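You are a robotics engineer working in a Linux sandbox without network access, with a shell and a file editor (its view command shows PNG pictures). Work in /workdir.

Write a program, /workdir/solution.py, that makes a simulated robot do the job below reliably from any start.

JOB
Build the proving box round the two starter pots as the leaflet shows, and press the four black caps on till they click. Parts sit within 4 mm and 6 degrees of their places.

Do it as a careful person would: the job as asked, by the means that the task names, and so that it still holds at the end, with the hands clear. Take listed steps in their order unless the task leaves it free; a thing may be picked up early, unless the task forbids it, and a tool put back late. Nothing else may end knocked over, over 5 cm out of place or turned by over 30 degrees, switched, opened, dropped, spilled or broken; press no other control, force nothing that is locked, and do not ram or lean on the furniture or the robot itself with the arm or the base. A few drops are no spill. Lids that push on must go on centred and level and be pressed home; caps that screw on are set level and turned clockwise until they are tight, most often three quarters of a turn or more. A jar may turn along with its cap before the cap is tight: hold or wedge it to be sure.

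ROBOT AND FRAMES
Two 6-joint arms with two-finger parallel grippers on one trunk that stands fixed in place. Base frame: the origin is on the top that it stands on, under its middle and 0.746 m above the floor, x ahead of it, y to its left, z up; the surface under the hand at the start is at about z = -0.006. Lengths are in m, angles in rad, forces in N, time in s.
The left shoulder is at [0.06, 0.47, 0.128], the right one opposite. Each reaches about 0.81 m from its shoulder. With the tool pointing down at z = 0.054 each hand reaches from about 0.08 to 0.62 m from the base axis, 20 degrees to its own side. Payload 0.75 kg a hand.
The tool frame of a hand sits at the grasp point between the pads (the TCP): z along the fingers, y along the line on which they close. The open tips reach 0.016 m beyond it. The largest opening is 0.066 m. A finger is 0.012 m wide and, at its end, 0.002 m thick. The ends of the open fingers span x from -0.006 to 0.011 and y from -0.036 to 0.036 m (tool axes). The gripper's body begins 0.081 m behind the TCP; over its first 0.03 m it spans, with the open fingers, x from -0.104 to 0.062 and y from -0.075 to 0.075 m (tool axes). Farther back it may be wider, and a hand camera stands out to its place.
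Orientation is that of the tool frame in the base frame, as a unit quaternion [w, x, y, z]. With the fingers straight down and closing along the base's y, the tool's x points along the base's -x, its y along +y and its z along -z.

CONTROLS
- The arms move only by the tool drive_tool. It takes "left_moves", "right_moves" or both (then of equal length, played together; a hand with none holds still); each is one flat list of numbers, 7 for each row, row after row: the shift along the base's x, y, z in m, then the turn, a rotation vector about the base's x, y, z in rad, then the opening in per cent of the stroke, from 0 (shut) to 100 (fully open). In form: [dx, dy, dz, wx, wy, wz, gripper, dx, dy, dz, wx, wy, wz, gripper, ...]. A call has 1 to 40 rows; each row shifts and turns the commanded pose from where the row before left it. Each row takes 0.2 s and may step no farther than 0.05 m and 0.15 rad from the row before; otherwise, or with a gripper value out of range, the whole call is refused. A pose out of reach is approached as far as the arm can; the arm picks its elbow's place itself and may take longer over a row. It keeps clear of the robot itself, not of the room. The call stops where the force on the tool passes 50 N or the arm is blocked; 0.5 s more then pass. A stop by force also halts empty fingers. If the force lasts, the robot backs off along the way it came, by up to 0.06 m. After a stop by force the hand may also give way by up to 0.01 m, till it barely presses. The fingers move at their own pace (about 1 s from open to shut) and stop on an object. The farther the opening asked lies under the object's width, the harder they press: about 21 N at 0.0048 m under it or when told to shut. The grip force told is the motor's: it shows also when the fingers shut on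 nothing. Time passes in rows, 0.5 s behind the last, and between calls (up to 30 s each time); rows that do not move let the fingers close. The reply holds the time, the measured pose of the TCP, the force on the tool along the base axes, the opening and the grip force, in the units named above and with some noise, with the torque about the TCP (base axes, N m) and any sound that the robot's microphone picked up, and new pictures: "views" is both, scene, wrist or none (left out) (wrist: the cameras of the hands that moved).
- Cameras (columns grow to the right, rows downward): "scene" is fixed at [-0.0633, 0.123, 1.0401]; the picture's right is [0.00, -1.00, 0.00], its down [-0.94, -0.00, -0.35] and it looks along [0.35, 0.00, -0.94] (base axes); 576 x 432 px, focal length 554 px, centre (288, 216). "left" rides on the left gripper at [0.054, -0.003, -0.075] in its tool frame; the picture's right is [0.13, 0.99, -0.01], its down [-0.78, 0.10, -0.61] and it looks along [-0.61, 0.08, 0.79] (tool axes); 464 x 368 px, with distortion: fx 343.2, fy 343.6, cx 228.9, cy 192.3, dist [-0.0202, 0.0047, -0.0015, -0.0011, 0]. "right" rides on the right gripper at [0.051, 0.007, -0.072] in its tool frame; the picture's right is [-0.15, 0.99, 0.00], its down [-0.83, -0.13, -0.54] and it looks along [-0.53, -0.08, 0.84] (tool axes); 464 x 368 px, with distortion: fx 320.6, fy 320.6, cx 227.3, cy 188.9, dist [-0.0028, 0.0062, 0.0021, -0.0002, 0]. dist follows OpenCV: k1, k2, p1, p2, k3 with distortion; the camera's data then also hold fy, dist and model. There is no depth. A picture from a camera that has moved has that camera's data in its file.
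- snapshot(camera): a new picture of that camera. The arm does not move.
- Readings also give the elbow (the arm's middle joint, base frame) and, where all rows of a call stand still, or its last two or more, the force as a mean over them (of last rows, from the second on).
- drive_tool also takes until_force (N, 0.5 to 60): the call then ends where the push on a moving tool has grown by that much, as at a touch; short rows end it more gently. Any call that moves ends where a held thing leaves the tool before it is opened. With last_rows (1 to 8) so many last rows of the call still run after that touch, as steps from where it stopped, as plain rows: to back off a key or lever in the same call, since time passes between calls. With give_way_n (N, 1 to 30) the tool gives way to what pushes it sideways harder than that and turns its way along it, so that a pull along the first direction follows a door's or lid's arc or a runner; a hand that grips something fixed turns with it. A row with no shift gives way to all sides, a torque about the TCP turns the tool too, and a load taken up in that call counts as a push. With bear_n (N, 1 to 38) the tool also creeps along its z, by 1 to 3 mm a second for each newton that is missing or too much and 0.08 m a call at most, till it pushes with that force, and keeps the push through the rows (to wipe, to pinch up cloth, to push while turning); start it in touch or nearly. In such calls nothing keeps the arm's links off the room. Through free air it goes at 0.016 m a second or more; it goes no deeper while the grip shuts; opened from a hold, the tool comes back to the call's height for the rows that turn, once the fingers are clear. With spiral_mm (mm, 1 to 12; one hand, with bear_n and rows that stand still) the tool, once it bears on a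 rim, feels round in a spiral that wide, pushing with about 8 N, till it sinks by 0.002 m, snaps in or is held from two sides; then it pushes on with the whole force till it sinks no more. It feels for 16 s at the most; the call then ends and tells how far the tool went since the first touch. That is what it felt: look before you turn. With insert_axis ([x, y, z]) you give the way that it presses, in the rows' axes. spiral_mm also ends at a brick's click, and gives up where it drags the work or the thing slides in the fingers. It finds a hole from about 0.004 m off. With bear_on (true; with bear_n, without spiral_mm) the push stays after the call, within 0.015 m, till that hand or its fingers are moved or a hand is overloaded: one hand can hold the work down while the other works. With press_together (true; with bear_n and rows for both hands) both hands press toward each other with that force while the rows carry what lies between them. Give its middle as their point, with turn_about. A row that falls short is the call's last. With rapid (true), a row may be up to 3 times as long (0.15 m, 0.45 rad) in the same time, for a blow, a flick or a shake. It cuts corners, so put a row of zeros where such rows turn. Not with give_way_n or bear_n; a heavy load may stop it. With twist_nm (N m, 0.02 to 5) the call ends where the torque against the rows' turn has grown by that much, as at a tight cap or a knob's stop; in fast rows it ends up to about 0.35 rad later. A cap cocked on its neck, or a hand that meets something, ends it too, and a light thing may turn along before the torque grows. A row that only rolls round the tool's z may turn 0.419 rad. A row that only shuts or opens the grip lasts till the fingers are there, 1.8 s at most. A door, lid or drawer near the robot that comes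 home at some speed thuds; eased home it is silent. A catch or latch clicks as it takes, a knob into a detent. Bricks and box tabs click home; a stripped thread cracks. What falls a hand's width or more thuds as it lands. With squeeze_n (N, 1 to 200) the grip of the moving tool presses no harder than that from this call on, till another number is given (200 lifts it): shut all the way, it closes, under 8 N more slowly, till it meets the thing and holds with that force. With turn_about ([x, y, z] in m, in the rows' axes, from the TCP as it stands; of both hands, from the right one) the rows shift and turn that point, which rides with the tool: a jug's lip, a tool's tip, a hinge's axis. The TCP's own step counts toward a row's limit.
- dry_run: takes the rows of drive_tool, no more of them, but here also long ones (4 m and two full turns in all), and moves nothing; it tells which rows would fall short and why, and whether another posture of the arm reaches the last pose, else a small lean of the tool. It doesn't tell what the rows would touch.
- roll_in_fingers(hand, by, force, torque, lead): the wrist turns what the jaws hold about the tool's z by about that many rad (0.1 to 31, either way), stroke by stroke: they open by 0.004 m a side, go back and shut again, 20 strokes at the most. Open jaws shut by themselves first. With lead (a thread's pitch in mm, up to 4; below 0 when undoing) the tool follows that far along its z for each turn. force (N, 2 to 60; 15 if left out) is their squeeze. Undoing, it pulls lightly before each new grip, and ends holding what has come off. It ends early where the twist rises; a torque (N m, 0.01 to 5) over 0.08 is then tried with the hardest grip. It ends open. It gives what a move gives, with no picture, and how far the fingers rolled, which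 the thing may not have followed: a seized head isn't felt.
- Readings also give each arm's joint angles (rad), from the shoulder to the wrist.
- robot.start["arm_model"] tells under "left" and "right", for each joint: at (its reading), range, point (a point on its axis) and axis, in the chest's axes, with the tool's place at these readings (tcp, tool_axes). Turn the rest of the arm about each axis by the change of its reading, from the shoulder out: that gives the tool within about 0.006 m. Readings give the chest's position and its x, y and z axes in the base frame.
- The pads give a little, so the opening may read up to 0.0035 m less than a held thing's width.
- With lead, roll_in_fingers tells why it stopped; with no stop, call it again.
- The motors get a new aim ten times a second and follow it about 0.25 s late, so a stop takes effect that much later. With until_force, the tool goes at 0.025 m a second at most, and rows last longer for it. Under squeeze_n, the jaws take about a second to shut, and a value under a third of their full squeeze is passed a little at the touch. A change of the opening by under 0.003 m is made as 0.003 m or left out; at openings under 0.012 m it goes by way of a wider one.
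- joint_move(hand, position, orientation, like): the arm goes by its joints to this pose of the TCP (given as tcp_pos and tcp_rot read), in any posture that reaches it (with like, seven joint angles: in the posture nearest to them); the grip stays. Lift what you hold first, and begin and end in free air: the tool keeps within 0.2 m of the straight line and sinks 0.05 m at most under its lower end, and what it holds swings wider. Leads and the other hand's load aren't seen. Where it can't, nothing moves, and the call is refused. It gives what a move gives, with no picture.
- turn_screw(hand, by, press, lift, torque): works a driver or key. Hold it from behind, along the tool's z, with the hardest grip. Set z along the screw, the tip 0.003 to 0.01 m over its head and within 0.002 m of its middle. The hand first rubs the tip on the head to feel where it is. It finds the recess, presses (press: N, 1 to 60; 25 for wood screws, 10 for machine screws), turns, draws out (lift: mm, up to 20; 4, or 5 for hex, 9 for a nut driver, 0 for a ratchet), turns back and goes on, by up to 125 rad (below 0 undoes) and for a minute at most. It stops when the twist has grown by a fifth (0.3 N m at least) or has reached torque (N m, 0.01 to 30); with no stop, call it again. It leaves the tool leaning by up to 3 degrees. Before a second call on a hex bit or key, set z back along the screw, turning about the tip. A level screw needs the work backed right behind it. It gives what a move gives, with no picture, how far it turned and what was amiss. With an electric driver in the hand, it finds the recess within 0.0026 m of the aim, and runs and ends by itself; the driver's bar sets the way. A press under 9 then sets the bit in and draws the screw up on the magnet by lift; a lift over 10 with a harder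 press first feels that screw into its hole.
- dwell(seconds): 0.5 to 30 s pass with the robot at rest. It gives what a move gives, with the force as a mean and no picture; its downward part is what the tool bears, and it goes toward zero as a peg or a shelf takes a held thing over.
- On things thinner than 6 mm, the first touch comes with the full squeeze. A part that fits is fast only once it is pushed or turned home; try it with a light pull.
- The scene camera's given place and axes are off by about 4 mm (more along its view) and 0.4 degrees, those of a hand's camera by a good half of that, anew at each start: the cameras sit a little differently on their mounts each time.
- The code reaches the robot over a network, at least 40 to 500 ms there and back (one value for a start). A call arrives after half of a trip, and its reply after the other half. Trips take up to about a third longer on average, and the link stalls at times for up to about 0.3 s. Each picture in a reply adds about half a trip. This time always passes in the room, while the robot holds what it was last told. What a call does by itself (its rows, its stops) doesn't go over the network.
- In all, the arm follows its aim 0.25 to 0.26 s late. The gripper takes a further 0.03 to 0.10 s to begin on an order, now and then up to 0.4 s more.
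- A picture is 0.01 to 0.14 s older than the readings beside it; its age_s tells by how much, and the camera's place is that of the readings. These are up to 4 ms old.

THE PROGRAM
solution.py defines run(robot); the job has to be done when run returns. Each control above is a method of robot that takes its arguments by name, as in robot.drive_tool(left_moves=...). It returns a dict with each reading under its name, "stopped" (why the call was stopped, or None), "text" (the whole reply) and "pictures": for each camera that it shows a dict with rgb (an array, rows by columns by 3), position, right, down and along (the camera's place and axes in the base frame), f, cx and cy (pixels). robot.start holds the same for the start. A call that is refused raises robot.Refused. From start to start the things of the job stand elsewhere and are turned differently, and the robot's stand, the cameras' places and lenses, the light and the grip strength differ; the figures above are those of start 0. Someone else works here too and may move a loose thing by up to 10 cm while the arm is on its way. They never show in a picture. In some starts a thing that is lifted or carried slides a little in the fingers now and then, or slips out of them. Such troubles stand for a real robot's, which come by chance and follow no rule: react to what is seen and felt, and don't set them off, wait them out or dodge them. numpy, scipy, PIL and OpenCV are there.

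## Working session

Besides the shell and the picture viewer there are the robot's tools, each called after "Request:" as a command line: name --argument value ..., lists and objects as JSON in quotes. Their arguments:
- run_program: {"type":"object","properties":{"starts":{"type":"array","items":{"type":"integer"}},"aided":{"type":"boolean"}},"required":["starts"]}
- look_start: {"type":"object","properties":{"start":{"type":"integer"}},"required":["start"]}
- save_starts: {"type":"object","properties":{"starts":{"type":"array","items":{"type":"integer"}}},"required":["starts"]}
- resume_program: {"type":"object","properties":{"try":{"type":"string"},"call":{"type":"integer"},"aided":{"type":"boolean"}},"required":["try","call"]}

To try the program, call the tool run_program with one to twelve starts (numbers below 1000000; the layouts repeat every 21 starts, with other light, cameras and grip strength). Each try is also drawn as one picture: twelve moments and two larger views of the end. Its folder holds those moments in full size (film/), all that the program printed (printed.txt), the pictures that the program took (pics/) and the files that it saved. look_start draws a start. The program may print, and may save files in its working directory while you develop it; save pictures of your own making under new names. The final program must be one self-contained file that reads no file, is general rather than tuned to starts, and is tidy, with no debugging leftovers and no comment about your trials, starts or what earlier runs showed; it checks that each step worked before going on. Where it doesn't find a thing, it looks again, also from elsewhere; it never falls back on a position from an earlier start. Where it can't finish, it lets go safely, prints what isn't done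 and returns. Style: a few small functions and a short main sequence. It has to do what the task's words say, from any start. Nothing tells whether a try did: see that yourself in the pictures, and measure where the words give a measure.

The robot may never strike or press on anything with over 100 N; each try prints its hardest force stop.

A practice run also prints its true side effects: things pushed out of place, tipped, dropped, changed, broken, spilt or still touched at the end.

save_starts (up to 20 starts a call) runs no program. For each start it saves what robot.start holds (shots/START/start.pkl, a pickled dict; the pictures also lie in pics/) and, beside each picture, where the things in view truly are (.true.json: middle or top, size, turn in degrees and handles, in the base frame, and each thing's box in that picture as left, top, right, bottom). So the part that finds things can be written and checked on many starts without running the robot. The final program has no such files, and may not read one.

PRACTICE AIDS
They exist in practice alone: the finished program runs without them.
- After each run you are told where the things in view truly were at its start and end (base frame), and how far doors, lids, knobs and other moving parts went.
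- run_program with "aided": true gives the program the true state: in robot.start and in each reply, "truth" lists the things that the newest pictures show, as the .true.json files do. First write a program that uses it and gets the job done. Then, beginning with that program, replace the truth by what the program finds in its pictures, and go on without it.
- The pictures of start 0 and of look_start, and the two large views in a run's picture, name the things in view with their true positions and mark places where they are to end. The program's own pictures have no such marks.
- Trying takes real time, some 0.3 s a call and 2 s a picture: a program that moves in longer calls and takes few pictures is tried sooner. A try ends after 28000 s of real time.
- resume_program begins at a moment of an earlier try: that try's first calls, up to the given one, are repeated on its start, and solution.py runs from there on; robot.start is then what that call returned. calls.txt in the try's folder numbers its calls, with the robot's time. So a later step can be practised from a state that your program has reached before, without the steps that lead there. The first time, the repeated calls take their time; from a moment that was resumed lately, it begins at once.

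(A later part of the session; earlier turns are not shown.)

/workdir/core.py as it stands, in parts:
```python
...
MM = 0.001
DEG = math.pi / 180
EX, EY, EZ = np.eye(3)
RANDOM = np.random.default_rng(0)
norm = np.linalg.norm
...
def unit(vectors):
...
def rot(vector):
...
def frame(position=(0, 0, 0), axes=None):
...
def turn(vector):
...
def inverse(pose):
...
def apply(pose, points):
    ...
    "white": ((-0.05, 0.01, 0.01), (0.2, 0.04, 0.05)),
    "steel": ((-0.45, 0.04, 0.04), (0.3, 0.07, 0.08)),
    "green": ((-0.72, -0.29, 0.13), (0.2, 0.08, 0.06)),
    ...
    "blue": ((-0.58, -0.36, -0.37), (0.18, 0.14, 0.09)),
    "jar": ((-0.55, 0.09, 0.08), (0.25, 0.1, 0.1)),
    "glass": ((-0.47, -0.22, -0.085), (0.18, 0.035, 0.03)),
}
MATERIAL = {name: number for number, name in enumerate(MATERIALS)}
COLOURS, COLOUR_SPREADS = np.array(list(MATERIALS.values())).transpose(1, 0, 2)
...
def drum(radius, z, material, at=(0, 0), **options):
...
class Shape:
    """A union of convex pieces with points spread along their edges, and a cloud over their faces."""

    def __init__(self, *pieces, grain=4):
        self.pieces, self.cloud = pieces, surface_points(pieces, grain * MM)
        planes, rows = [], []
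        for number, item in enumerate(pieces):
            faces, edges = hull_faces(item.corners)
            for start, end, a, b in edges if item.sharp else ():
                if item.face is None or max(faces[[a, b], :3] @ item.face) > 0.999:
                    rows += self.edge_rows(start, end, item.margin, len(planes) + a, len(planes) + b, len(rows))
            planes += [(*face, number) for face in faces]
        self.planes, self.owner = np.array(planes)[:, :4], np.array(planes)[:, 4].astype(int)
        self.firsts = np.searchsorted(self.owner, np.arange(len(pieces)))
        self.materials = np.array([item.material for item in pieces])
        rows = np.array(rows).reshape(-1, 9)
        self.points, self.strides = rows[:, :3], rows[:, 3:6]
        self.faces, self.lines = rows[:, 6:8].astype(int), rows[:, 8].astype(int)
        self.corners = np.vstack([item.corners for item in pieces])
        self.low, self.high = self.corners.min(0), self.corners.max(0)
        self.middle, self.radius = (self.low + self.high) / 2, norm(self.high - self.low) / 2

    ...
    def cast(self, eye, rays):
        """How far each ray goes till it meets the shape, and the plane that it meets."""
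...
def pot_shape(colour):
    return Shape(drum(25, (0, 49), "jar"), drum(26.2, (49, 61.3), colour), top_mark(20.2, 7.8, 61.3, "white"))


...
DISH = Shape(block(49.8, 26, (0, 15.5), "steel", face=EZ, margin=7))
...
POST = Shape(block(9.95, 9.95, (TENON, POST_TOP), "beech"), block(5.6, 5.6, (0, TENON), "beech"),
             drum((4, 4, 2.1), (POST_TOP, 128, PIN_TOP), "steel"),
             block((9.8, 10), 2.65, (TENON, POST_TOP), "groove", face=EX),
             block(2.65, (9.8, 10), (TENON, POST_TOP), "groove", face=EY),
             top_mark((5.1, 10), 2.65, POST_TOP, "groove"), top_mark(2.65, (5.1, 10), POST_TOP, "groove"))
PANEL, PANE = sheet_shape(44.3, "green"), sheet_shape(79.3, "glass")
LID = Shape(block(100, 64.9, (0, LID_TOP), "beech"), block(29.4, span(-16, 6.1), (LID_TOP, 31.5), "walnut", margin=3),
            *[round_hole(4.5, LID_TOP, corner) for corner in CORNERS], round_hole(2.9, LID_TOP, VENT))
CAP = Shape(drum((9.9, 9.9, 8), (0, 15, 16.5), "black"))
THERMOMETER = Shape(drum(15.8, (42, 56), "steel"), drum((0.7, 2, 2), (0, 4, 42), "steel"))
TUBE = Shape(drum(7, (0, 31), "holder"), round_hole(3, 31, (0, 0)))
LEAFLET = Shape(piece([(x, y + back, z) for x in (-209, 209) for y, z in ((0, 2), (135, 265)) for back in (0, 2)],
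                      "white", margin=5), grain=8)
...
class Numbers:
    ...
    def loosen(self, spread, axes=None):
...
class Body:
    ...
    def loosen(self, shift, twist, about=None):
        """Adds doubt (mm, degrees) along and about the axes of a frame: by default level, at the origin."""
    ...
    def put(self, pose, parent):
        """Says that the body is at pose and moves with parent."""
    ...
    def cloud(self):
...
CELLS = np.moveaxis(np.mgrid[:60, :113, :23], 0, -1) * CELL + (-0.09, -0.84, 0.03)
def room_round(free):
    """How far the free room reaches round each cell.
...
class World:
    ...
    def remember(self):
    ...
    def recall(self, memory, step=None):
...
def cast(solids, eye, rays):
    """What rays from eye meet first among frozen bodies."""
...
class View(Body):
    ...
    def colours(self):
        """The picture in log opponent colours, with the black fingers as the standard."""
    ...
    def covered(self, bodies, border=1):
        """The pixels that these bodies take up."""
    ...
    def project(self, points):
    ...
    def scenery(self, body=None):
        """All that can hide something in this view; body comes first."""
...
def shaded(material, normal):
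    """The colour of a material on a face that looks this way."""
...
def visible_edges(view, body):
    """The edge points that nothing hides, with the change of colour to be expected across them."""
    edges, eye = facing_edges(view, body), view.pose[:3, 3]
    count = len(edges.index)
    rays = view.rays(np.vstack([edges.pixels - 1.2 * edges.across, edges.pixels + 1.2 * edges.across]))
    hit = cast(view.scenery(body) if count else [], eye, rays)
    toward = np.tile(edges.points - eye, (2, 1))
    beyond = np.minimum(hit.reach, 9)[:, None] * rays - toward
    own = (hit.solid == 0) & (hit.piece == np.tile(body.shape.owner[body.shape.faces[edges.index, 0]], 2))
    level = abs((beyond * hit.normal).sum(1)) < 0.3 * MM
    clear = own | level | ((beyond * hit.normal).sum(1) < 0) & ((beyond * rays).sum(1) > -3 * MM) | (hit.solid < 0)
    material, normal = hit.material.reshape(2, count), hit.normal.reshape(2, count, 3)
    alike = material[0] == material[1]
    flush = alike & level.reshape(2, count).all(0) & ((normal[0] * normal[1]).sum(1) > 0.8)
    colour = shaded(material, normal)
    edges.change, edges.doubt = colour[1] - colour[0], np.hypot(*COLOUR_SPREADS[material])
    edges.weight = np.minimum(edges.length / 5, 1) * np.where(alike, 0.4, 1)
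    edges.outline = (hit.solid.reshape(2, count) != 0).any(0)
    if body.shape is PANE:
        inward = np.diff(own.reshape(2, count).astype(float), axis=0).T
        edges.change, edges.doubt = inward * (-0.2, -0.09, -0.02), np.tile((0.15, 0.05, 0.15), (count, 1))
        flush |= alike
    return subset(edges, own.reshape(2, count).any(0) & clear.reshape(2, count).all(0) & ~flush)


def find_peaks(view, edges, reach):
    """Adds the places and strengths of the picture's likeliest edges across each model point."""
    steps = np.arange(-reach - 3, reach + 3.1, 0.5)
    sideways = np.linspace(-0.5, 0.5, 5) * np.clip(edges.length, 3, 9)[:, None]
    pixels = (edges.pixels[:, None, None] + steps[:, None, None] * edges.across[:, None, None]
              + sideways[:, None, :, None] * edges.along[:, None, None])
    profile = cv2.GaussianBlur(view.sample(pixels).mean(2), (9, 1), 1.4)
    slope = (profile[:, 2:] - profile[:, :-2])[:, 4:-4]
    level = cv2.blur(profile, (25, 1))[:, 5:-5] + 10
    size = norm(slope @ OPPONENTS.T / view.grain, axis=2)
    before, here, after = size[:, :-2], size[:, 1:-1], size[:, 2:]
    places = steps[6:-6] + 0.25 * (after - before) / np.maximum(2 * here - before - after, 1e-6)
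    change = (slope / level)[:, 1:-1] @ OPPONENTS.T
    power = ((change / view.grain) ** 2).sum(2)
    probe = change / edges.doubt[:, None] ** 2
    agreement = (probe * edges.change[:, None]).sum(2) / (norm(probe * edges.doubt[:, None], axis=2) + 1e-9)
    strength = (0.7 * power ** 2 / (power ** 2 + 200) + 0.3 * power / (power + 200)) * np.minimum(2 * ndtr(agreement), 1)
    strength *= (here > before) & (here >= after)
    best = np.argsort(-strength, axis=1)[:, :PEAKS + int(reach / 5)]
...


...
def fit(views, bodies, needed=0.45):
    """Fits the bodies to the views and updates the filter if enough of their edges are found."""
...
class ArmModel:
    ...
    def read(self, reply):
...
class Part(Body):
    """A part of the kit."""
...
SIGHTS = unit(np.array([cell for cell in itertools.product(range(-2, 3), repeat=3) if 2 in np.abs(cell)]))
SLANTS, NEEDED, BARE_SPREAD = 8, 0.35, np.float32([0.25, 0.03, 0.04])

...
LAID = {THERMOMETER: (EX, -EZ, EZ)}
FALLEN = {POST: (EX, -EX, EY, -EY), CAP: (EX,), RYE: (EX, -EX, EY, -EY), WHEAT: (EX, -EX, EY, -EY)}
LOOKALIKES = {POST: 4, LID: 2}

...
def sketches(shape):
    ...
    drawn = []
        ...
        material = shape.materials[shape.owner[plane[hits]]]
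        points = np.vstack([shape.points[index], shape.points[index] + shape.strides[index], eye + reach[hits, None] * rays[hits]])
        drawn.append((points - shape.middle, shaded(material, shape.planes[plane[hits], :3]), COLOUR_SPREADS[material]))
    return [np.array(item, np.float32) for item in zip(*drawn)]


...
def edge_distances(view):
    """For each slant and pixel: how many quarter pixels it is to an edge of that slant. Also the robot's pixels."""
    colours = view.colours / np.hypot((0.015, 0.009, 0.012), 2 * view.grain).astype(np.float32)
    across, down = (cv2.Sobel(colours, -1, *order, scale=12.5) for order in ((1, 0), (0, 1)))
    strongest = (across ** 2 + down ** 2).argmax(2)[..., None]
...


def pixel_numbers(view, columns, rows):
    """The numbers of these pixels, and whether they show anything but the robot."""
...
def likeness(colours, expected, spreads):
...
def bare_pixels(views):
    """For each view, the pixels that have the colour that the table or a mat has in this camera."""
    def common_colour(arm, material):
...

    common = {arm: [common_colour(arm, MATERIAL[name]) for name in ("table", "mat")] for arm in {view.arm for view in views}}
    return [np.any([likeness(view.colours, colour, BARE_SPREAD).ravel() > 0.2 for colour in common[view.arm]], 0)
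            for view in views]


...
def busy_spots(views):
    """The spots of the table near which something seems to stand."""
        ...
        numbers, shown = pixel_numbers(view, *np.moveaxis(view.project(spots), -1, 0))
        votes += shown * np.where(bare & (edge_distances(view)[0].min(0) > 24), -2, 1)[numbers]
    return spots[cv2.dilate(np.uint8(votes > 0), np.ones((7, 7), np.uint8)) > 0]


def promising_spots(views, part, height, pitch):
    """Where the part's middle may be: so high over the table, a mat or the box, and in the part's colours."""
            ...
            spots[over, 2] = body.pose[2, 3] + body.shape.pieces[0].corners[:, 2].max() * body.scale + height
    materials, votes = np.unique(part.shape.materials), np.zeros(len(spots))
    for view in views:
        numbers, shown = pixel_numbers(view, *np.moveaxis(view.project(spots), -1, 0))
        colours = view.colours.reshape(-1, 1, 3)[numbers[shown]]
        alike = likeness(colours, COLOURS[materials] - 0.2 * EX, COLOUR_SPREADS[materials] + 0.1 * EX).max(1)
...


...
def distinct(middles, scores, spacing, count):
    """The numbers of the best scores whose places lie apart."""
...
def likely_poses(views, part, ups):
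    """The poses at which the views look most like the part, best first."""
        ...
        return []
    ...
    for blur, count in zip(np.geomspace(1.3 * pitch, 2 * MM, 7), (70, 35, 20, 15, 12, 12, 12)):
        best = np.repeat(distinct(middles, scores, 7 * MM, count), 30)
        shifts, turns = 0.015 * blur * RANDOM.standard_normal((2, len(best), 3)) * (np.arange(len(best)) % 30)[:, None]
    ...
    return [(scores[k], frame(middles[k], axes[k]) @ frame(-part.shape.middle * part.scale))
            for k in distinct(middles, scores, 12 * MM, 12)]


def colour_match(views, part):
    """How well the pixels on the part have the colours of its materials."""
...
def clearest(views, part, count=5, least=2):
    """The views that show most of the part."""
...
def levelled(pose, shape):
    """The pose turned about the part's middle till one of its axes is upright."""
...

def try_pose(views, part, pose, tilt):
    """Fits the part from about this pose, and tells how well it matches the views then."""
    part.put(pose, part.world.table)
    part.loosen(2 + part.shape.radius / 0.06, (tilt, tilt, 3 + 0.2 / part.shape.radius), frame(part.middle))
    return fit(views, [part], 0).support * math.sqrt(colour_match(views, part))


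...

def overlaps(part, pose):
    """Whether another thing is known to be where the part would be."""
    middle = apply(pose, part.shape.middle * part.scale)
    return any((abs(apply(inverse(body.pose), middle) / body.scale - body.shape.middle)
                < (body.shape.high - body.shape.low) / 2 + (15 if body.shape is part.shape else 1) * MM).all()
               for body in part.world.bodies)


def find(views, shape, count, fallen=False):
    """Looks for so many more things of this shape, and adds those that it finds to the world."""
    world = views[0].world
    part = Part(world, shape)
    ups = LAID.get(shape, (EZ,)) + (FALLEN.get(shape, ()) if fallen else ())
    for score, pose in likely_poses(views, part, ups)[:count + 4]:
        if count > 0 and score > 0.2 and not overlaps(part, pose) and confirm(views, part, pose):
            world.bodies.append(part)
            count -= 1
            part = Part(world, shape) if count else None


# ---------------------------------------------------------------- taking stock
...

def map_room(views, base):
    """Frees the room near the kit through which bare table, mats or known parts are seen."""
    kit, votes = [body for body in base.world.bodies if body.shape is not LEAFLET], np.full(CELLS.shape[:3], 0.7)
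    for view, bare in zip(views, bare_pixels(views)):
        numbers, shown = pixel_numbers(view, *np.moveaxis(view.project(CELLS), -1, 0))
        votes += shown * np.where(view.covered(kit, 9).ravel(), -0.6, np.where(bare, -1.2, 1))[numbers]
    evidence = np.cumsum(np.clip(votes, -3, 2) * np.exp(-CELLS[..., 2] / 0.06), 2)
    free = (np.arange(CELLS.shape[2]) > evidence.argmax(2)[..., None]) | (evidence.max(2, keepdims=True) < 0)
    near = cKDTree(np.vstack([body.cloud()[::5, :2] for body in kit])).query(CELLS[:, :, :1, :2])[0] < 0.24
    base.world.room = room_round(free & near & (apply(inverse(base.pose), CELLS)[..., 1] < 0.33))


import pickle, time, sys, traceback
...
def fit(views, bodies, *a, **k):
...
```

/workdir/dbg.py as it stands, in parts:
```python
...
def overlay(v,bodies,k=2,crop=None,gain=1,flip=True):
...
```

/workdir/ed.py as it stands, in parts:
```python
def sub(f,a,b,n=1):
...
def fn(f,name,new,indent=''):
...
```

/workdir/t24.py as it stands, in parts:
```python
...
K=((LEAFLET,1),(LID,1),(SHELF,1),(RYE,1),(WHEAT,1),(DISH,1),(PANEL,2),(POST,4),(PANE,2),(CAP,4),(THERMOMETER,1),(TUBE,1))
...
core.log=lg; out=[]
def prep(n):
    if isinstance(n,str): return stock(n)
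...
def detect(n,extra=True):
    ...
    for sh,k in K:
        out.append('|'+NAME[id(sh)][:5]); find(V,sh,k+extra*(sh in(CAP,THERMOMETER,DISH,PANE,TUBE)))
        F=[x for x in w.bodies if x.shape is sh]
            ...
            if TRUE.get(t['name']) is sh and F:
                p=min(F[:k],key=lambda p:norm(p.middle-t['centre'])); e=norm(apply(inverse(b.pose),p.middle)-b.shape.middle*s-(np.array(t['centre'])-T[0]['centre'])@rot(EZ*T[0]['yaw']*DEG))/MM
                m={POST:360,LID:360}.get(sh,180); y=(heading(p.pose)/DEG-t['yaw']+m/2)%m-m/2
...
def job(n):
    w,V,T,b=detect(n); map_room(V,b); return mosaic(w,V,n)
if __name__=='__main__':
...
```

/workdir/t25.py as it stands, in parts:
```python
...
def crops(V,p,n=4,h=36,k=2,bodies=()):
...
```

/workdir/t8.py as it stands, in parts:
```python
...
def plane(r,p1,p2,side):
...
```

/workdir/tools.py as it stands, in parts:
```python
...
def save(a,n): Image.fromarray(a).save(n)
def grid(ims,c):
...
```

View /tmp/o.png

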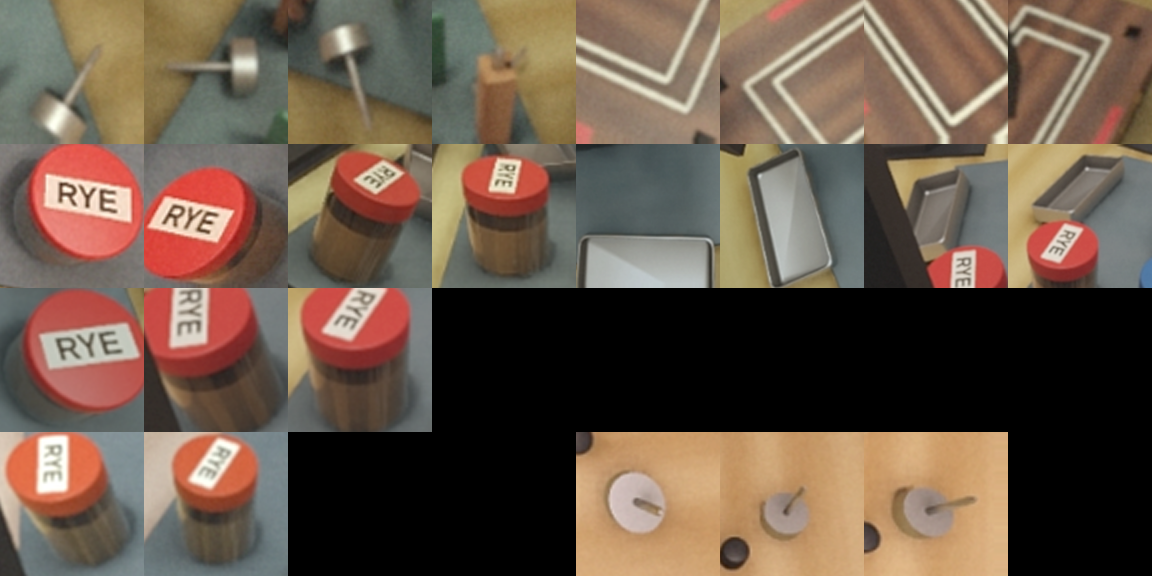

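```bash
cd /workdir && python3 - <<'E'
from ed import *
import re
sub('b_shapes','''self.middle, self.radius = (self.low + self.high) / 2, norm(self.high - self.low) / 2''','''self.middle, self.radius = pieces[0].corners.mean(0), norm(self.high - self.low) / 2''')
sub('b_shapes','''Shape(drum(25, (0, 49), "jar"), drum(26.2, (49, 61.3), colour), top''','''Shape(drum(26.2, (49, 61.3), colour), drum(25, (0, 49), "jar"), top''')
sub('b_shapes','''    """A union of convex pieces with points spread along their edges, and a cloud over their faces."""''','''    """Convex pieces, the main one first, with points spread along their edges and a cloud over their faces."""''')
sub('b_shapes','"jar": ((-0.55, 0.09, 0.08), (0.25, 0.1, 0.1))','"jar": ((-0.55, 0.12, 0.12), (0.25, 0.12, 0.14))')
sub('b_shapes','"steel": ((-0.45, 0.04, 0.04), (0.3, 0.07, 0.08))','"steel": ((-0.35, 0.04, 0.06), (0.35, 0.07, 0.11))')
sub('k_find','LOOKALIKES = {POST: 4, LID: 2}','LOOKALIKES = {POST: 4, LID: 2, THERMOMETER: 2}')
fn('k_find','try_pose','''def try_pose(views, part, pose, tilt):
    """Fits the part from about this pose, and tells how well it matches the views then."""
    part.put(pose, part.world.table)
    part.loosen(2 + part.shape.radius / 0.06, (tilt, tilt, 3 + 0.2 / part.shape.radius), frame(part.middle))
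    return fit(views, [part], 0).support * (1.1 if part.shape is PANE else math.sqrt(colour_match(views, part)))''')
fn('k_find','confirm','''def best_way(views, part, pose):
    """The best of the ways in which the part can stand at about this pose."""
    world, count, middle = part.world, LOOKALIKES.get(part.shape, 1), frame(apply(pose, part.shape.middle * part.scale))
    part.put(pose, world.table)
    views, memory, trials = clearest(views, part), world.remember(), [SimpleNamespace(score=0)]
    ways = [middle @ turn(EZ * 2 * np.pi * k / count) @ inverse(middle) @ levelled(pose, part.shape) for k in range(count)]
    for guess, tilt in [*zip(ways, [1] * count), (pose, 4)] if views else ():
        score = try_pose(views, part, guess, tilt) - 0.005 * tilt
        trials.append(SimpleNamespace(score=score, views=views, pose=part.pose, tilt=tilt))
        world.recall(memory)
    return max(trials, key=lambda trial: trial.score)''')
fn('k_find','overlaps','''def overlaps(part, pose):
    """Whether another thing is known to be where the part would be."""
    middle = apply(pose, part.shape.middle * part.scale)
    places = [(body.shape, apply(inverse(body.pose), middle) / body.scale) for body in part.world.bodies]
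    return any(np.maximum(shape.low - place, place - shape.high).max() < (15 if shape is part.shape else 1) * MM
               for shape, place in places)''')
fn('k_find','find','''def find(views, shape, count, fallen=False):
    """Looks for so many more things of this shape, and adds those that it finds to the world."""
    world = views[0].world
    probe, found = Part(world, shape), []
    guesses = likely_poses(views, probe, LAID.get(shape, (EZ,)) + (FALLEN.get(shape, ()) if fallen else ()))
    guesses = [pose for score, pose in guesses if score > 0.15 and not overlaps(probe, pose)]
    for way in sorted((best_way(views, probe, pose) for pose in guesses[:count + 3]), key=lambda way: -way.score):
        if len(found) < count and way.score > NEEDED and not overlaps(probe, way.pose):
            found.append(Part(world, shape))
            try_pose(way.views, found[-1], way.pose, way.tilt)
            world.bodies.append(found[-1])
    return found''')
s=open('t24.py').read()
s=s[:s.index('def lg')]+'''_bw=core.best_way; out=[]; W=[]
def bw(views,part,pose):
    r=_bw(views,part,pose)
    if r.score: part.put(r.pose,part.world.table); W.append((r.score,colour_match(r.views,part)))
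    return r
core.best_way=bw
def centre(p): return apply(p.pose,(p.shape.low+p.shape.high)/2*p.scale)
'''+s[s.index('def prep'):]
s=s.replace("find(V,sh,k+extra*(sh in(CAP,THERMOMETER,DISH,PANE,TUBE)))","W.clear(); find(V,sh,k); out+=[('%d/%d' if sh is CAP else '%d%.0s')%(100*a,100*c) for a,c in sorted(W)[::-1][max(k-2,0):k+1]]")
s=s.replace("p.middle","centre(p)").replace("b.shape.middle*s","(b.shape.low+b.shape.high)/2*s").replace("[:5])","[:4])")
open('t24.py','w').write(s)
sub('k_find','np.float32([0.25, 0.03, 0.04])','np.float32([0.25, 0.03, 0.05])')
fn('l_survey','map_room','''def map_room(views, base):
    """Frees the room near the kit through which bare table, mats or known parts are seen."""
    kit, votes = [body for body in base.world.bodies if body.shape is not LEAFLET], np.full(CELLS.shape[:3], 0.7)
    for view, bare in zip(views, bare_pixels(views)):
        numbers, shown = pixel_numbers(view, *np.moveaxis(view.project(CELLS), -1, 0))
        votes += shown * np.where(view.covered(kit, 15).ravel(), -0.6, np.where(bare, -1.3, 1))[numbers]
    evidence = np.cumsum(np.clip(votes, -3, 2) * np.exp(-CELLS[..., 2] / 0.06), 2)
    heights = np.uint8((evidence.argmax(2) + 1) * (evidence.max(2) > 0))
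    heights = cv2.dilate(cv2.medianBlur(heights, 3), np.ones((3, 3), np.uint8))
    apart = cKDTree(np.vstack([body.cloud()[::5, :2] for body in kit])).query(CELLS[:, :, :1, :2])[0]
    free = (np.arange(CELLS.shape[2]) >= heights[..., None]) & (apart < 0.2) | (apart < 0.04)
    base.world.room = room_round(free & (apply(inverse(base.pose), CELLS)[..., 1] < 0.33))''')
sub('k_find','''    return [np.any([likeness(view.colours, colour, BARE_SPREAD).ravel() > 0.2 for colour in common[view.arm]], 0)
            for view in views]''','''    return [np.any([likeness(view.colours, colour, BARE_SPREAD).ravel() > 0.2 for colour in common[view.arm]], 0)
            & (edge_distances(view)[0].min(0) > 16) for view in views]''')
sub('k_find','np.where(bare & (edge_distances(view)[0].min(0) > 24), -2, 1)','np.where(bare, -2, 1)')
sub('k_find','the pixels that have the colour that the table or a mat has in this camera','the pixels away from edges that have the colour of the table or of a mat')
E
time python3 t24.py
```

```text
013_start0 19s s-0.004 |LEAF 64 23 |LID 68 19 |SHEL 68 67 |RYE 62 |WHEA 55 |DISH 61 43 |PANE 61 53 52 |POST 59 54 13 |PANE 55 55 37 |CAP 68/79 40/22 33/48 |THER 72 51 |TUBE 46 26
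013_start5 23s s-0.004 |LEAF 65 65 |LID 68 53 |SHEL 76 34 |RYE 58 31 |WHEA 65 |DISH 65 51 |PANE 61 55 41 |POST 54 53 14 |PANE 65 58 35 |CAP 38/23 35/46 32/15 |THER 67 62 |TUBE 28 26 COUNT0
013_start7 24s s-0.002 |LEAF 67 67 |LID 65 63 |SHEL 74 74 |RYE 58 |WHEA 54 |DISH 67 63 ERR503mm,44deg |PANE 49 47 36 |POST 49 46 20 |PANE 55 44 37 |CAP 66/75 44/33 28/53 |THER 57 48 ERR365mm,-30deg |TUBE 40 24
013_start10 24s s-0.002 |LEAF 66 25 |LID 70 37 |SHEL 71 42 |RYE 59 25 |WHEA 60 |DISH 62 |PANE 61 60 60 |POST 55 54 14 |PANE 48 47 35 ERR16mm,-0deg |CAP 68/69 46/31 28/46 |THER 66 61 |TUBE 47 26
013_start12 23s s-0.004 |LEAF 64 43 |LID 64 63 |SHEL 73 73 |RYE 62 29 |WHEA 64 12 |DISH 64 |PANE 58 52 46 |POST 44 43 13 |PANE 58 39 33 COUNT1 ERR57mm,1deg |CAP 71/77 68/79 30/37 |THER 63 |TUBE 50 30
013_start13 23s s+0.002 |LEAF 65 65 |LID 76 72 |SHEL 71 40 |RYE 68 |WHEA 63 |DISH 65 |PANE 67 61 41 |POST 62 61 18 |PANE 59 57 39 COUNT1 ERR60mm,-0deg |CAP 80/77 56/36 25/22 |THER 71 62 |TUBE 56 31
013_start16 21s s-0.005 |LEAF 68 49 |LID 79 39 |SHEL 75 21 |RYE 68 31 |WHEA 69 |DISH 62 |PANE 60 58 51 |POST 50 48 |PANE 61 48 48 |CAP 77/80 43/25 30/44 |THER 68 |TUBE 51 24
013_start18 22s s+0.000 |LEAF 61 61 |LID 71 33 |SHEL 74 35 |RYE 67 31 |WHEA 63 |DISH 63 62 |PANE 62 60 44 |POST 47 44 21 |PANE 63 57 48 |CAP 73/78 59/55 35/44 |THER 67 62 |TUBE 46 25
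1 17s s-0.004 |LEAF 67 67 |LID 73 48 |SHEL 54 34 |RYE 70 32 |WHEA 68 |DISH 66 |PANE 61 59 40 |POST 58 57 |PANE 64 52 43 |CAP 72/73 49/28 37/42 |THER 63 |TUBE 53 30
2 19s s-0.005 |LEAF 67 66 |LID 70 70 |SHEL 71 71 |RYE 69 26 |WHEA 69 |DISH 61 |PANE 64 61 43 |POST 53 51 29 |PANE 72 56 56 |CAP 70/69 59/55 34/40 |THER 68 |TUBE 52 26
3 18s s-0.006 |LEAF 64 63 |LID 62 47 |SHEL 54 29 |RYE 67 30 |WHEA 65 |DISH 71 |PANE 65 60 44 |POST 56 50 22 |PANE 64 49 36 |CAP 45/26 44/25 41/61 |THER 55 |TUBE 48 27
4 20s s+0.003 |LEAF 63 62 |LID 65 65 |SHEL 67 44 |RYE 67 45 |WHEA 61 |DISH 71 50 |PANE 63 63 61 |POST 65 65 47 |PANE 80 66 37 |CAP 76/77 47/27 37/63 |THER 65 34 |TUBE 52 24
8 18s s-0.005 |LEAF 66 65 |LID 72 72 |SHEL 76 42 |RYE 31 COUNT0 |WHEA 63 |DISH COUNT0 |PANE 57 56 55 |POST 57 51 46 ERR2mm,-90deg |PANE 65 53 51 |CAP 70/74 55/41 35/69 |THER 58 |TUBE 54 28
11 18s s-0.003 |LEAF 71 71 |LID 70 68 |SHEL 70 49 |RYE 70 30 |WHEA 68 |DISH 68 68 |PANE 59 58 43 |POST 59 55 23 ERR2mm,-90deg |PANE 70 54 46 |CAP 75/80 42/20 33/37 |THER 69 |TUBE 49 32
14 20s s-0.004 |LEAF 66 65 |LID 69 69 |SHEL 69 39 |RYE 68 30 |WHEA 68 |DISH 68 52 |PANE 63 63 60 |POST 51 49 18 |PANE 71 55 35 |CAP 67/64 48/27 32/40 |THER 59 |TUBE 45 28
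real	3m5.748s
user	5m51.936s
sys	0m2.367s
```

```bash
cd /workdir && python3 - <<'E'
from ed import *
fn('k_find','colour_match','''def colour_match(views, part):
    """How well the pixels on the part have the colours of its materials rather than of what is behind it."""
    matches = [np.zeros(3)]
    for view in views:
        points = RANDOM.permutation(part.cloud())[:300]
        numbers, shown = pixel_numbers(view, *view.project(points + 2.5 * MM * unit(part.middle - points)).T)
        rays, solids = view.rays(np.c_[np.divmod(numbers[shown], view.size[0])][:, ::-1]), view.scenery(part)
        hits = [cast(solids[first:], view.pose[:3, 3], rays) for first in (0, 1)]
        alike, behind = (likeness(view.colours.reshape(-1, 3)[numbers[shown]], shaded(hit.material, hit.normal),
                                  COLOUR_SPREADS[hit.material]) * (hit.solid >= 0) for hit in hits)
        matches.append(np.maximum(alike - 0.5 * behind, 0)[hits[0].solid == 0])
    return np.concatenate(matches).mean()''')
E
cat > t26.py <<'E'
from t25 import *
I=[]
for n in ('013_start5','013_start12','013_start13',3):
    w,V,T,b=prep(n)
    if n in ('013_start5',3):
      for c in find(V,CAP,5):
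        C=np.vstack([v.colours[cv2.erode(np.uint8(v.covered([c])),np.ones((3,3)))>0] for v in clearest(V,c)]); print(n,c.pose[:3,3],C.mean(0),C.std(0))
    else:
        for sh,k in K[6:8]: find(V,sh,k)
        print([t['centre'] for t in T if 'window' in t['name']])
        for s,p in likely_poses(V,Part(w,PANE),(EZ,))[:8]: print('%.2f'%s,p[:3,3],end='; ')
        I+=crops(V,np.array([t['centre'] for t in T if 'window' in t['name']][1]),6,100,1)
save(grid(I,6),'/tmp/o.png')
E
python3 t26.py
```

```text
013_start5 [0.23 0.   0.  ] [-1.07 -0.   -0.02] [0.28 0.03 0.02]
013_start5 [ 0.23 -0.07  0.  ] [-1.03 -0.   -0.03] [0.3  0.03 0.02]
013_start5 [ 0.18 -0.15 -0.01] [-1.1   0.06  0.08] [0.22 0.04 0.1 ]
013_start5 [ 0.13 -0.16 -0.01] [-1.12  0.07  0.13] [0.27 0.04 0.12]
013_start5 [ 0.45 -0.2   0.  ] [-1.12 -0.09 -0.07] [0.32 0.04 0.02]
[[0.442, -0.298, 0.05], [0.499, -0.283, 0.05]]
0.31 [ 0.5  -0.28  0.  ]; 0.26 [ 0.44 -0.3   0.  ]; 0.19 [ 0.45 -0.32  0.  ]; 0.16 [ 0.46 -0.34 -0.  ]; 0.16 [ 0.43 -0.28 -0.  ]; 0.15 [ 0.46 -0.35  0.  ]; 0.15 [ 0.47 -0.28  0.  ]; 0.14 [ 0.48 -0.38 -0.01]; [[0.478, -0.341, 0.052], [0.537, -0.328, 0.052]]
0.35 [ 0.48 -0.35 -0.  ]; 0.20 [ 0.48 -0.33 -0.  ]; 0.19 [ 0.5  -0.4  -0.01]; 0.17 [ 0.51 -0.41  0.  ]; 0.17 [ 0.43 -0.41 -0.  ]; 0.16 [ 0.52 -0.35  0.  ]; 0.15 [ 0.51 -0.43 -0.  ]; 0.15 [ 0.5  -0.45 -0.  ]; 3 [ 0.2  -0.01  0.01] [-1.32 -0.04 -0.06] [0.29 0.04 0.03]
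3 [ 0.18 -0.14  0.01] [-1.22 -0.02 -0.02] [0.22 0.03 0.01]
3 [ 0.11 -0.14  0.  ] [-1.14  0.07  0.05] [0.23 0.07 0.07]
3 [ 0.11 -0.19  0.  ] [-1.23  0.07  0.06] [0.25 0.07 0.07]
3 [ 0.15 -0.37  0.  ] [-1.41  0.02 -0.01] [0.13 0.06 0.06]
```

View /tmp/o.png

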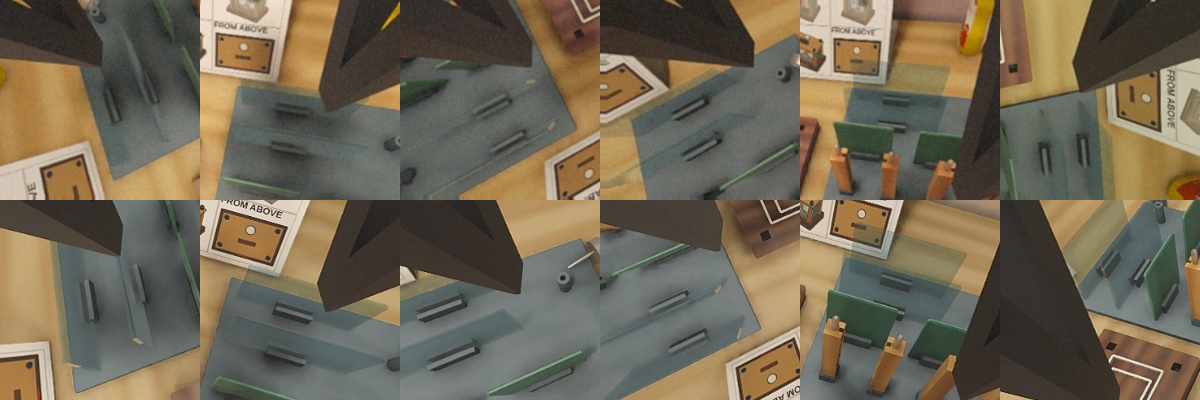

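```bash
cd /workdir && cat > t26.py <<'E'
from t25 import *
np.set_printoptions(precision=3)
for n in ('013_start5','013_start10','013_start12','013_start13','013_start18',8):
    w,V,T,b=prep(n)
    for sh,k in K[6:8]: find(V,sh,k)
    P=[]
    for t in T:
        if 'window' in t['name']:
            p=Part(w,PANE); R=rot(EZ*t['yaw']*DEG); p.put(frame(t['centre']-R@PANE.middle*w.scale,R),w.table); p.loosen(3,1); r=fit(clearest(V,p,8),[p],0); P.append(p)
    C={0:[],1:[]}
    for v in V:
        for p in P:
            e=visible_edges(v,p)
            if len(e.index)<5 or abs(unit(v.pose[:3,3]-p.middle)@p.pose[:3,1])<.3: continue
            s=-np.sign(e.change[:,:1]); g=lambda d: v.colours[tuple(np.clip(np.rint(e.pixels+d*s*e.across).astype(int),0,(463,367)).T[::-1])]
            i,o=g(4),g(-4); C[0]+=list(np.c_[o,i-o][o[:,2]<-.03]); C[1]+=list(np.c_[o,i-o][o[:,2]>.1])
    print(n,V[15].grain,[ (len(c),np.median(c,0)) for c in C.values()])
E
python3 t26.py
```

```text
013_start5 [0.012 0.005 0.008] [(681, array([-0.762, -0.148, -0.081, -0.243, -0.075, -0.009], dtype=float32)), (473, array([-0.318,  0.105,  0.345, -0.3  , -0.112, -0.113], dtype=float32))]
013_start10 [0.011 0.005 0.005] [(695, array([-0.69 , -0.14 , -0.08 , -0.238, -0.071, -0.016], dtype=float32)), (256, array([-0.56 ,  0.224,  0.23 , -0.213, -0.153, -0.056], dtype=float32))]
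013_start12 [0.015 0.007 0.011] [(400, array([-0.793, -0.135, -0.064, -0.188, -0.076, -0.013], dtype=float32)), (327, array([-0.549,  0.183,  0.438, -0.196, -0.198, -0.2  ], dtype=float32))]
013_start13 [0.012 0.005 0.006] [(494, array([-0.764, -0.163, -0.1  , -0.194, -0.061, -0.011], dtype=float32)), (403, array([-0.47 ,  0.145,  0.281, -0.231, -0.149, -0.102], dtype=float32))]
013_start18 [0.011 0.005 0.006] [(454, array([-0.737, -0.142, -0.052, -0.204, -0.077, -0.006], dtype=float32)), (311, array([-0.443,  0.174,  0.268, -0.228, -0.178, -0.058], dtype=float32))]
8 [0.008 0.004 0.004] [(919, array([-0.783, -0.141, -0.071, -0.171, -0.05 , -0.008], dtype=float32)), (52, array([-0.721,  0.182,  0.149, -0.04 , -0.147, -0.032], dtype=float32))]
```

```bash
cd /workdir && python3 - <<'E'
from ed import *
sub('b_shapes','''    "glass": ((-0.47, -0.22, -0.085), (0.18, 0.035, 0.03)),''','''    "glass": ((-0.5, -0.23, -0.085), (0.18, 0.03, 0.03)),
    "glass before table": ((-0.25, 0, 0.2), (0.15, 0.04, 0.06)),
    "cap": ((-1.05, 0.02, 0.02), (0.28, 0.05, 0.09)),''')
sub('b_shapes','(0, 15, 16.5), "black"','(0, 15, 16.5), "cap"')
sub('k_find','''        points = np.vstack([shape.points[index], shape.points[index] + shape.strides[index], eye + reach[hits, None] * rays[hits]])
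        drawn.append((points - shape.middle, shaded(material, shape.planes[plane[hits], :3]), COLOUR_SPREADS[material]))''','''        material[::3] += shape is PANE
        points = np.vstack([shape.points[index], (shape.points + shape.strides)[index], eye + reach[hits, None] * rays[hits]])
        drawn.append((points - shape.middle, shaded(material, shape.planes[plane[hits], :3]), COLOUR_SPREADS[material]))''')
sub('k_find','''        material[::3] += shape is PANE
''','''        if shape is PANE:
            material[::2] = MATERIAL["glass before table"]
''')
sub('k_find','''    materials, votes = np.unique(part.shape.materials), np.zeros(len(spots))
''','''    materials, votes = np.unique(part.shape.materials), np.zeros(len(spots))
    if part.shape is PANE:
        materials = [*materials, MATERIAL["glass before table"]]
''')
sub('k_find','score > 0.15 and','score > 0.1 and')
sub('k_find','''    across, down = (cv2.Sobel''','''    colours[..., 1] = 1.7 * cv2.GaussianBlur(colours[..., 1], (0, 0), 1.2)
    across, down = (cv2.Sobel''')
sub('k_find','(1.1 if part.shape is PANE','(0.9 if part.shape is PANE')
sub('k_find','distinct(middles, scores, 7 * MM, count)','distinct(middles, scores, 1.2 * pitch, count)')
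sub('k_find','distinct(middles, scores, 12 * MM, 12)','distinct(middles, scores, 2.2 * pitch, 12)')
sub('d_vision','''    edges.outline = (hit.solid.reshape(2, count) != 0).any(0)
''','''    edges.stretch = np.clip(edges.length, 3, 9)
''')
sub('d_vision','''inward * (-0.2, -0.09, -0.02), np.tile((0.15, 0.05, 0.15), (count, 1))
''','''inward * (-0.2, -0.09, -0.02), np.tile((0.15, 0.05, 0.15), (count, 1))
        edges.stretch[:] = 18
''')
sub('d_vision','np.linspace(-0.5, 0.5, 5) * np.clip(edges.length, 3, 9)[:, None]','np.linspace(-0.5, 0.5, 1 + int(max(edges.stretch.max(), 9) / 2)) * edges.stretch[:, None]')
sub('d_vision','power = ((change / view.grain) ** 2).sum(2)','power = ((change / view.grain) ** 2).sum(2) * np.maximum(edges.stretch[:, None] / 9, 1)')
E
sed -i 's/ALL=\(.*\)+\[1,2,3,4,8,11,14\]/ALL=\1+[3,4,8,11]/' t24.py; time python3 t24.py | sed 's/|LEAF.*|DISH/DISH/'
```

```text
013_start0 21s s-0.004 DISH 63 |PANE 62 53 24 |POST 59 28 7 COUNT3 ERR45mm,90deg |PANE 50 49 42 |CAP 66/71 50/58 38/81 |THER 72 39 |TUBE 47 25
013_start5 26s s-0.004 DISH 65 |PANE 61 56 31 |POST 54 54 14 |PANE 57 49 33 ERR8mm,1deg |CAP 68/67 65/54 35/37 |THER 68 43 |TUBE 47 29
013_start7 25s s-0.002 DISH 63 63 |PANE 50 47 32 |POST 49 49 21 |PANE 50 42 35 |CAP 64/62 62/67 31/65 |THER 40 38 ERR363mm,-47deg |TUBE 40 21
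013_start10 26s s-0.002 DISH 63 |PANE 61 61 30 |POST 56 55 10 |PANE 44 34 31 COUNT1 ERR5mm,-0deg ERR66mm,-0deg |CAP 66/65 65/61 25/51 |THER 66 52 |TUBE 45 23
013_start12 25s s-0.004 DISH 64 53 |PANE 58 53 37 |POST 43 42 10 ERR2mm,-89deg |PANE 53 39 35 |CAP 68/71 65/72 30/63 |THER 64 44 |TUBE 51 31
013_start13 24s s+0.002 DISH 71 65 ERR503mm,-35deg |PANE 67 64 41 |POST 62 62 28 |PANE 58 56 23 |CAP 79/76 78/73 33/51 |THER 72 48 |TUBE 56 32
013_start16 24s s-0.005 DISH 62 61 |PANE 60 59 31 |POST 49 49 10 |PANE 55 44 31 |CAP 75/75 66/57 35/69 |THER 68 39 |TUBE 51 25
013_start18 25s s+0.002 DISH 63 35 |PANE 62 61 31 |POST 47 44 21 |PANE 54 52 36 |CAP 72/72 71/76 36/63 |THER 68 43 |TUBE 46 25
3 20s s-0.006 DISH 72 |PANE 65 60 31 |POST 56 56 22 |PANE 56 45 30 |CAP 75/71 71/64 32/76 |THER 58 40 |TUBE 48 43
4 21s s+0.004 DISH 71 52 |PANE 63 61 35 |POST 66 65 22 |PANE 70 59 42 |CAP 72/69 69/59 37/67 |THER 65 40 |TUBE 51 25
8 18s s-0.005 DISH 25 COUNT0 |PANE 57 55 33 |POST 53 44 16 ERR2mm,-89deg |PANE 57 46 30 |CAP 71/72 66/66 36/72 |THER 59 18 |TUBE 56 28
11 20s s-0.003 DISH 68 |PANE 59 58 32 |POST 57 56 33 ERR2mm,-89deg |PANE 60 48 38 |CAP 74/76 71/59 23/51 |THER 70 |TUBE 49 32/workdir/core.py:1497: RuntimeWarning: invalid value encountered in matmul
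  x, y, z = (turned @ points[sight].swapaxes(1, 2) + local[near, :, None]).swapaxes(0, 1)
/workdir/core.py:1480: RuntimeWarning: invalid value encountered in cast
  numbers = ((rows + 0.5).astype(np.int32) * width + (columns + 0.5).astype(np.int32)) * inside

real	2m42.821s
user	5m8.964s
sys	0m2.364s
```

View /tmp/o.png

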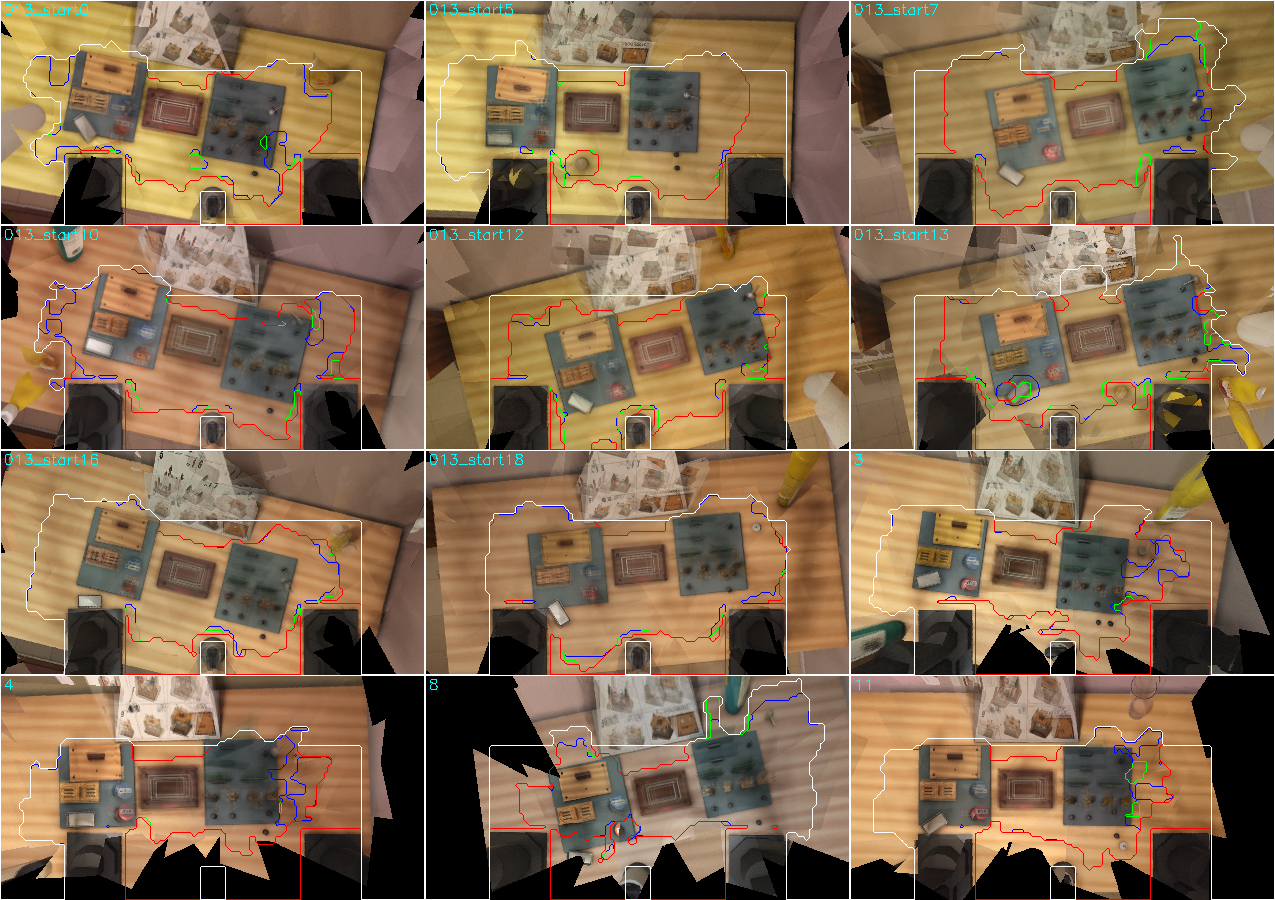

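```bash
cd /workdir && cat > t26.py <<'E'
from t25 import *
np.set_printoptions(precision=3); I=[]
w,V,T,b=prep('013_start13'); find(V,LEAFLET,1)
for d in find(V,DISH,2): print(d.pose[:3,3],d.pose[2,:3]); I+=[overlay(v,[d],1,(d.middle,90)) for v in clearest(V,d)][:3]
w,V,T,b=prep('013_start7'); p=Part(w,THERMOMETER); c=np.array([.422,-.537,.022])
print(np.sort(norm(busy_spots(tuple(V))[:,:2]-c[:2],axis=1))[:2]); S=promising_spots(V,p,.016,.007); d=norm(S-c,axis=1); print(len(S),np.flatnonzero(d<.035))
for s,q in likely_poses(V,p,LAID[THERMOMETER]): print('%.2f'%s,apply(q,p.shape.middle),end=';')
I+=crops(V,c,6,45)
save(grid(I,6),'/tmp/o.png')
E
python3 t26.py
```

```text
[0.135 0.178 0.001] [ 0.002 -0.026  1.   ]
[0.002 0.002]
10634 [  501   570   644   662  1977  2067  2642  3504  3654  3656  3772  3817  3868  3914  4184  4506  4744  4851  4947  5005  5181  5232  5438  5654  5800  6081  6513  6561
  6651  6803  7360  7383  7557  7991  8380  8474  8487  8520  9353  9567  9808 10072 10240 10354 10561]
0.32 [ 0.317 -0.193  0.036];0.32 [ 0.358 -0.076  0.037];0.32 [ 0.379 -0.178  0.041];0.32 [ 0.297 -0.088  0.036];0.31 [ 0.54  -0.024  0.022];0.30 [0.51  0.064 0.046];0.28 [ 0.536 -0.035  0.047];0.27 [0.519 0.074 0.018];0.26 [ 0.538 -0.061  0.019];0.26 [0.52  0.036 0.019];0.25 [0.529 0.039 0.006];
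```

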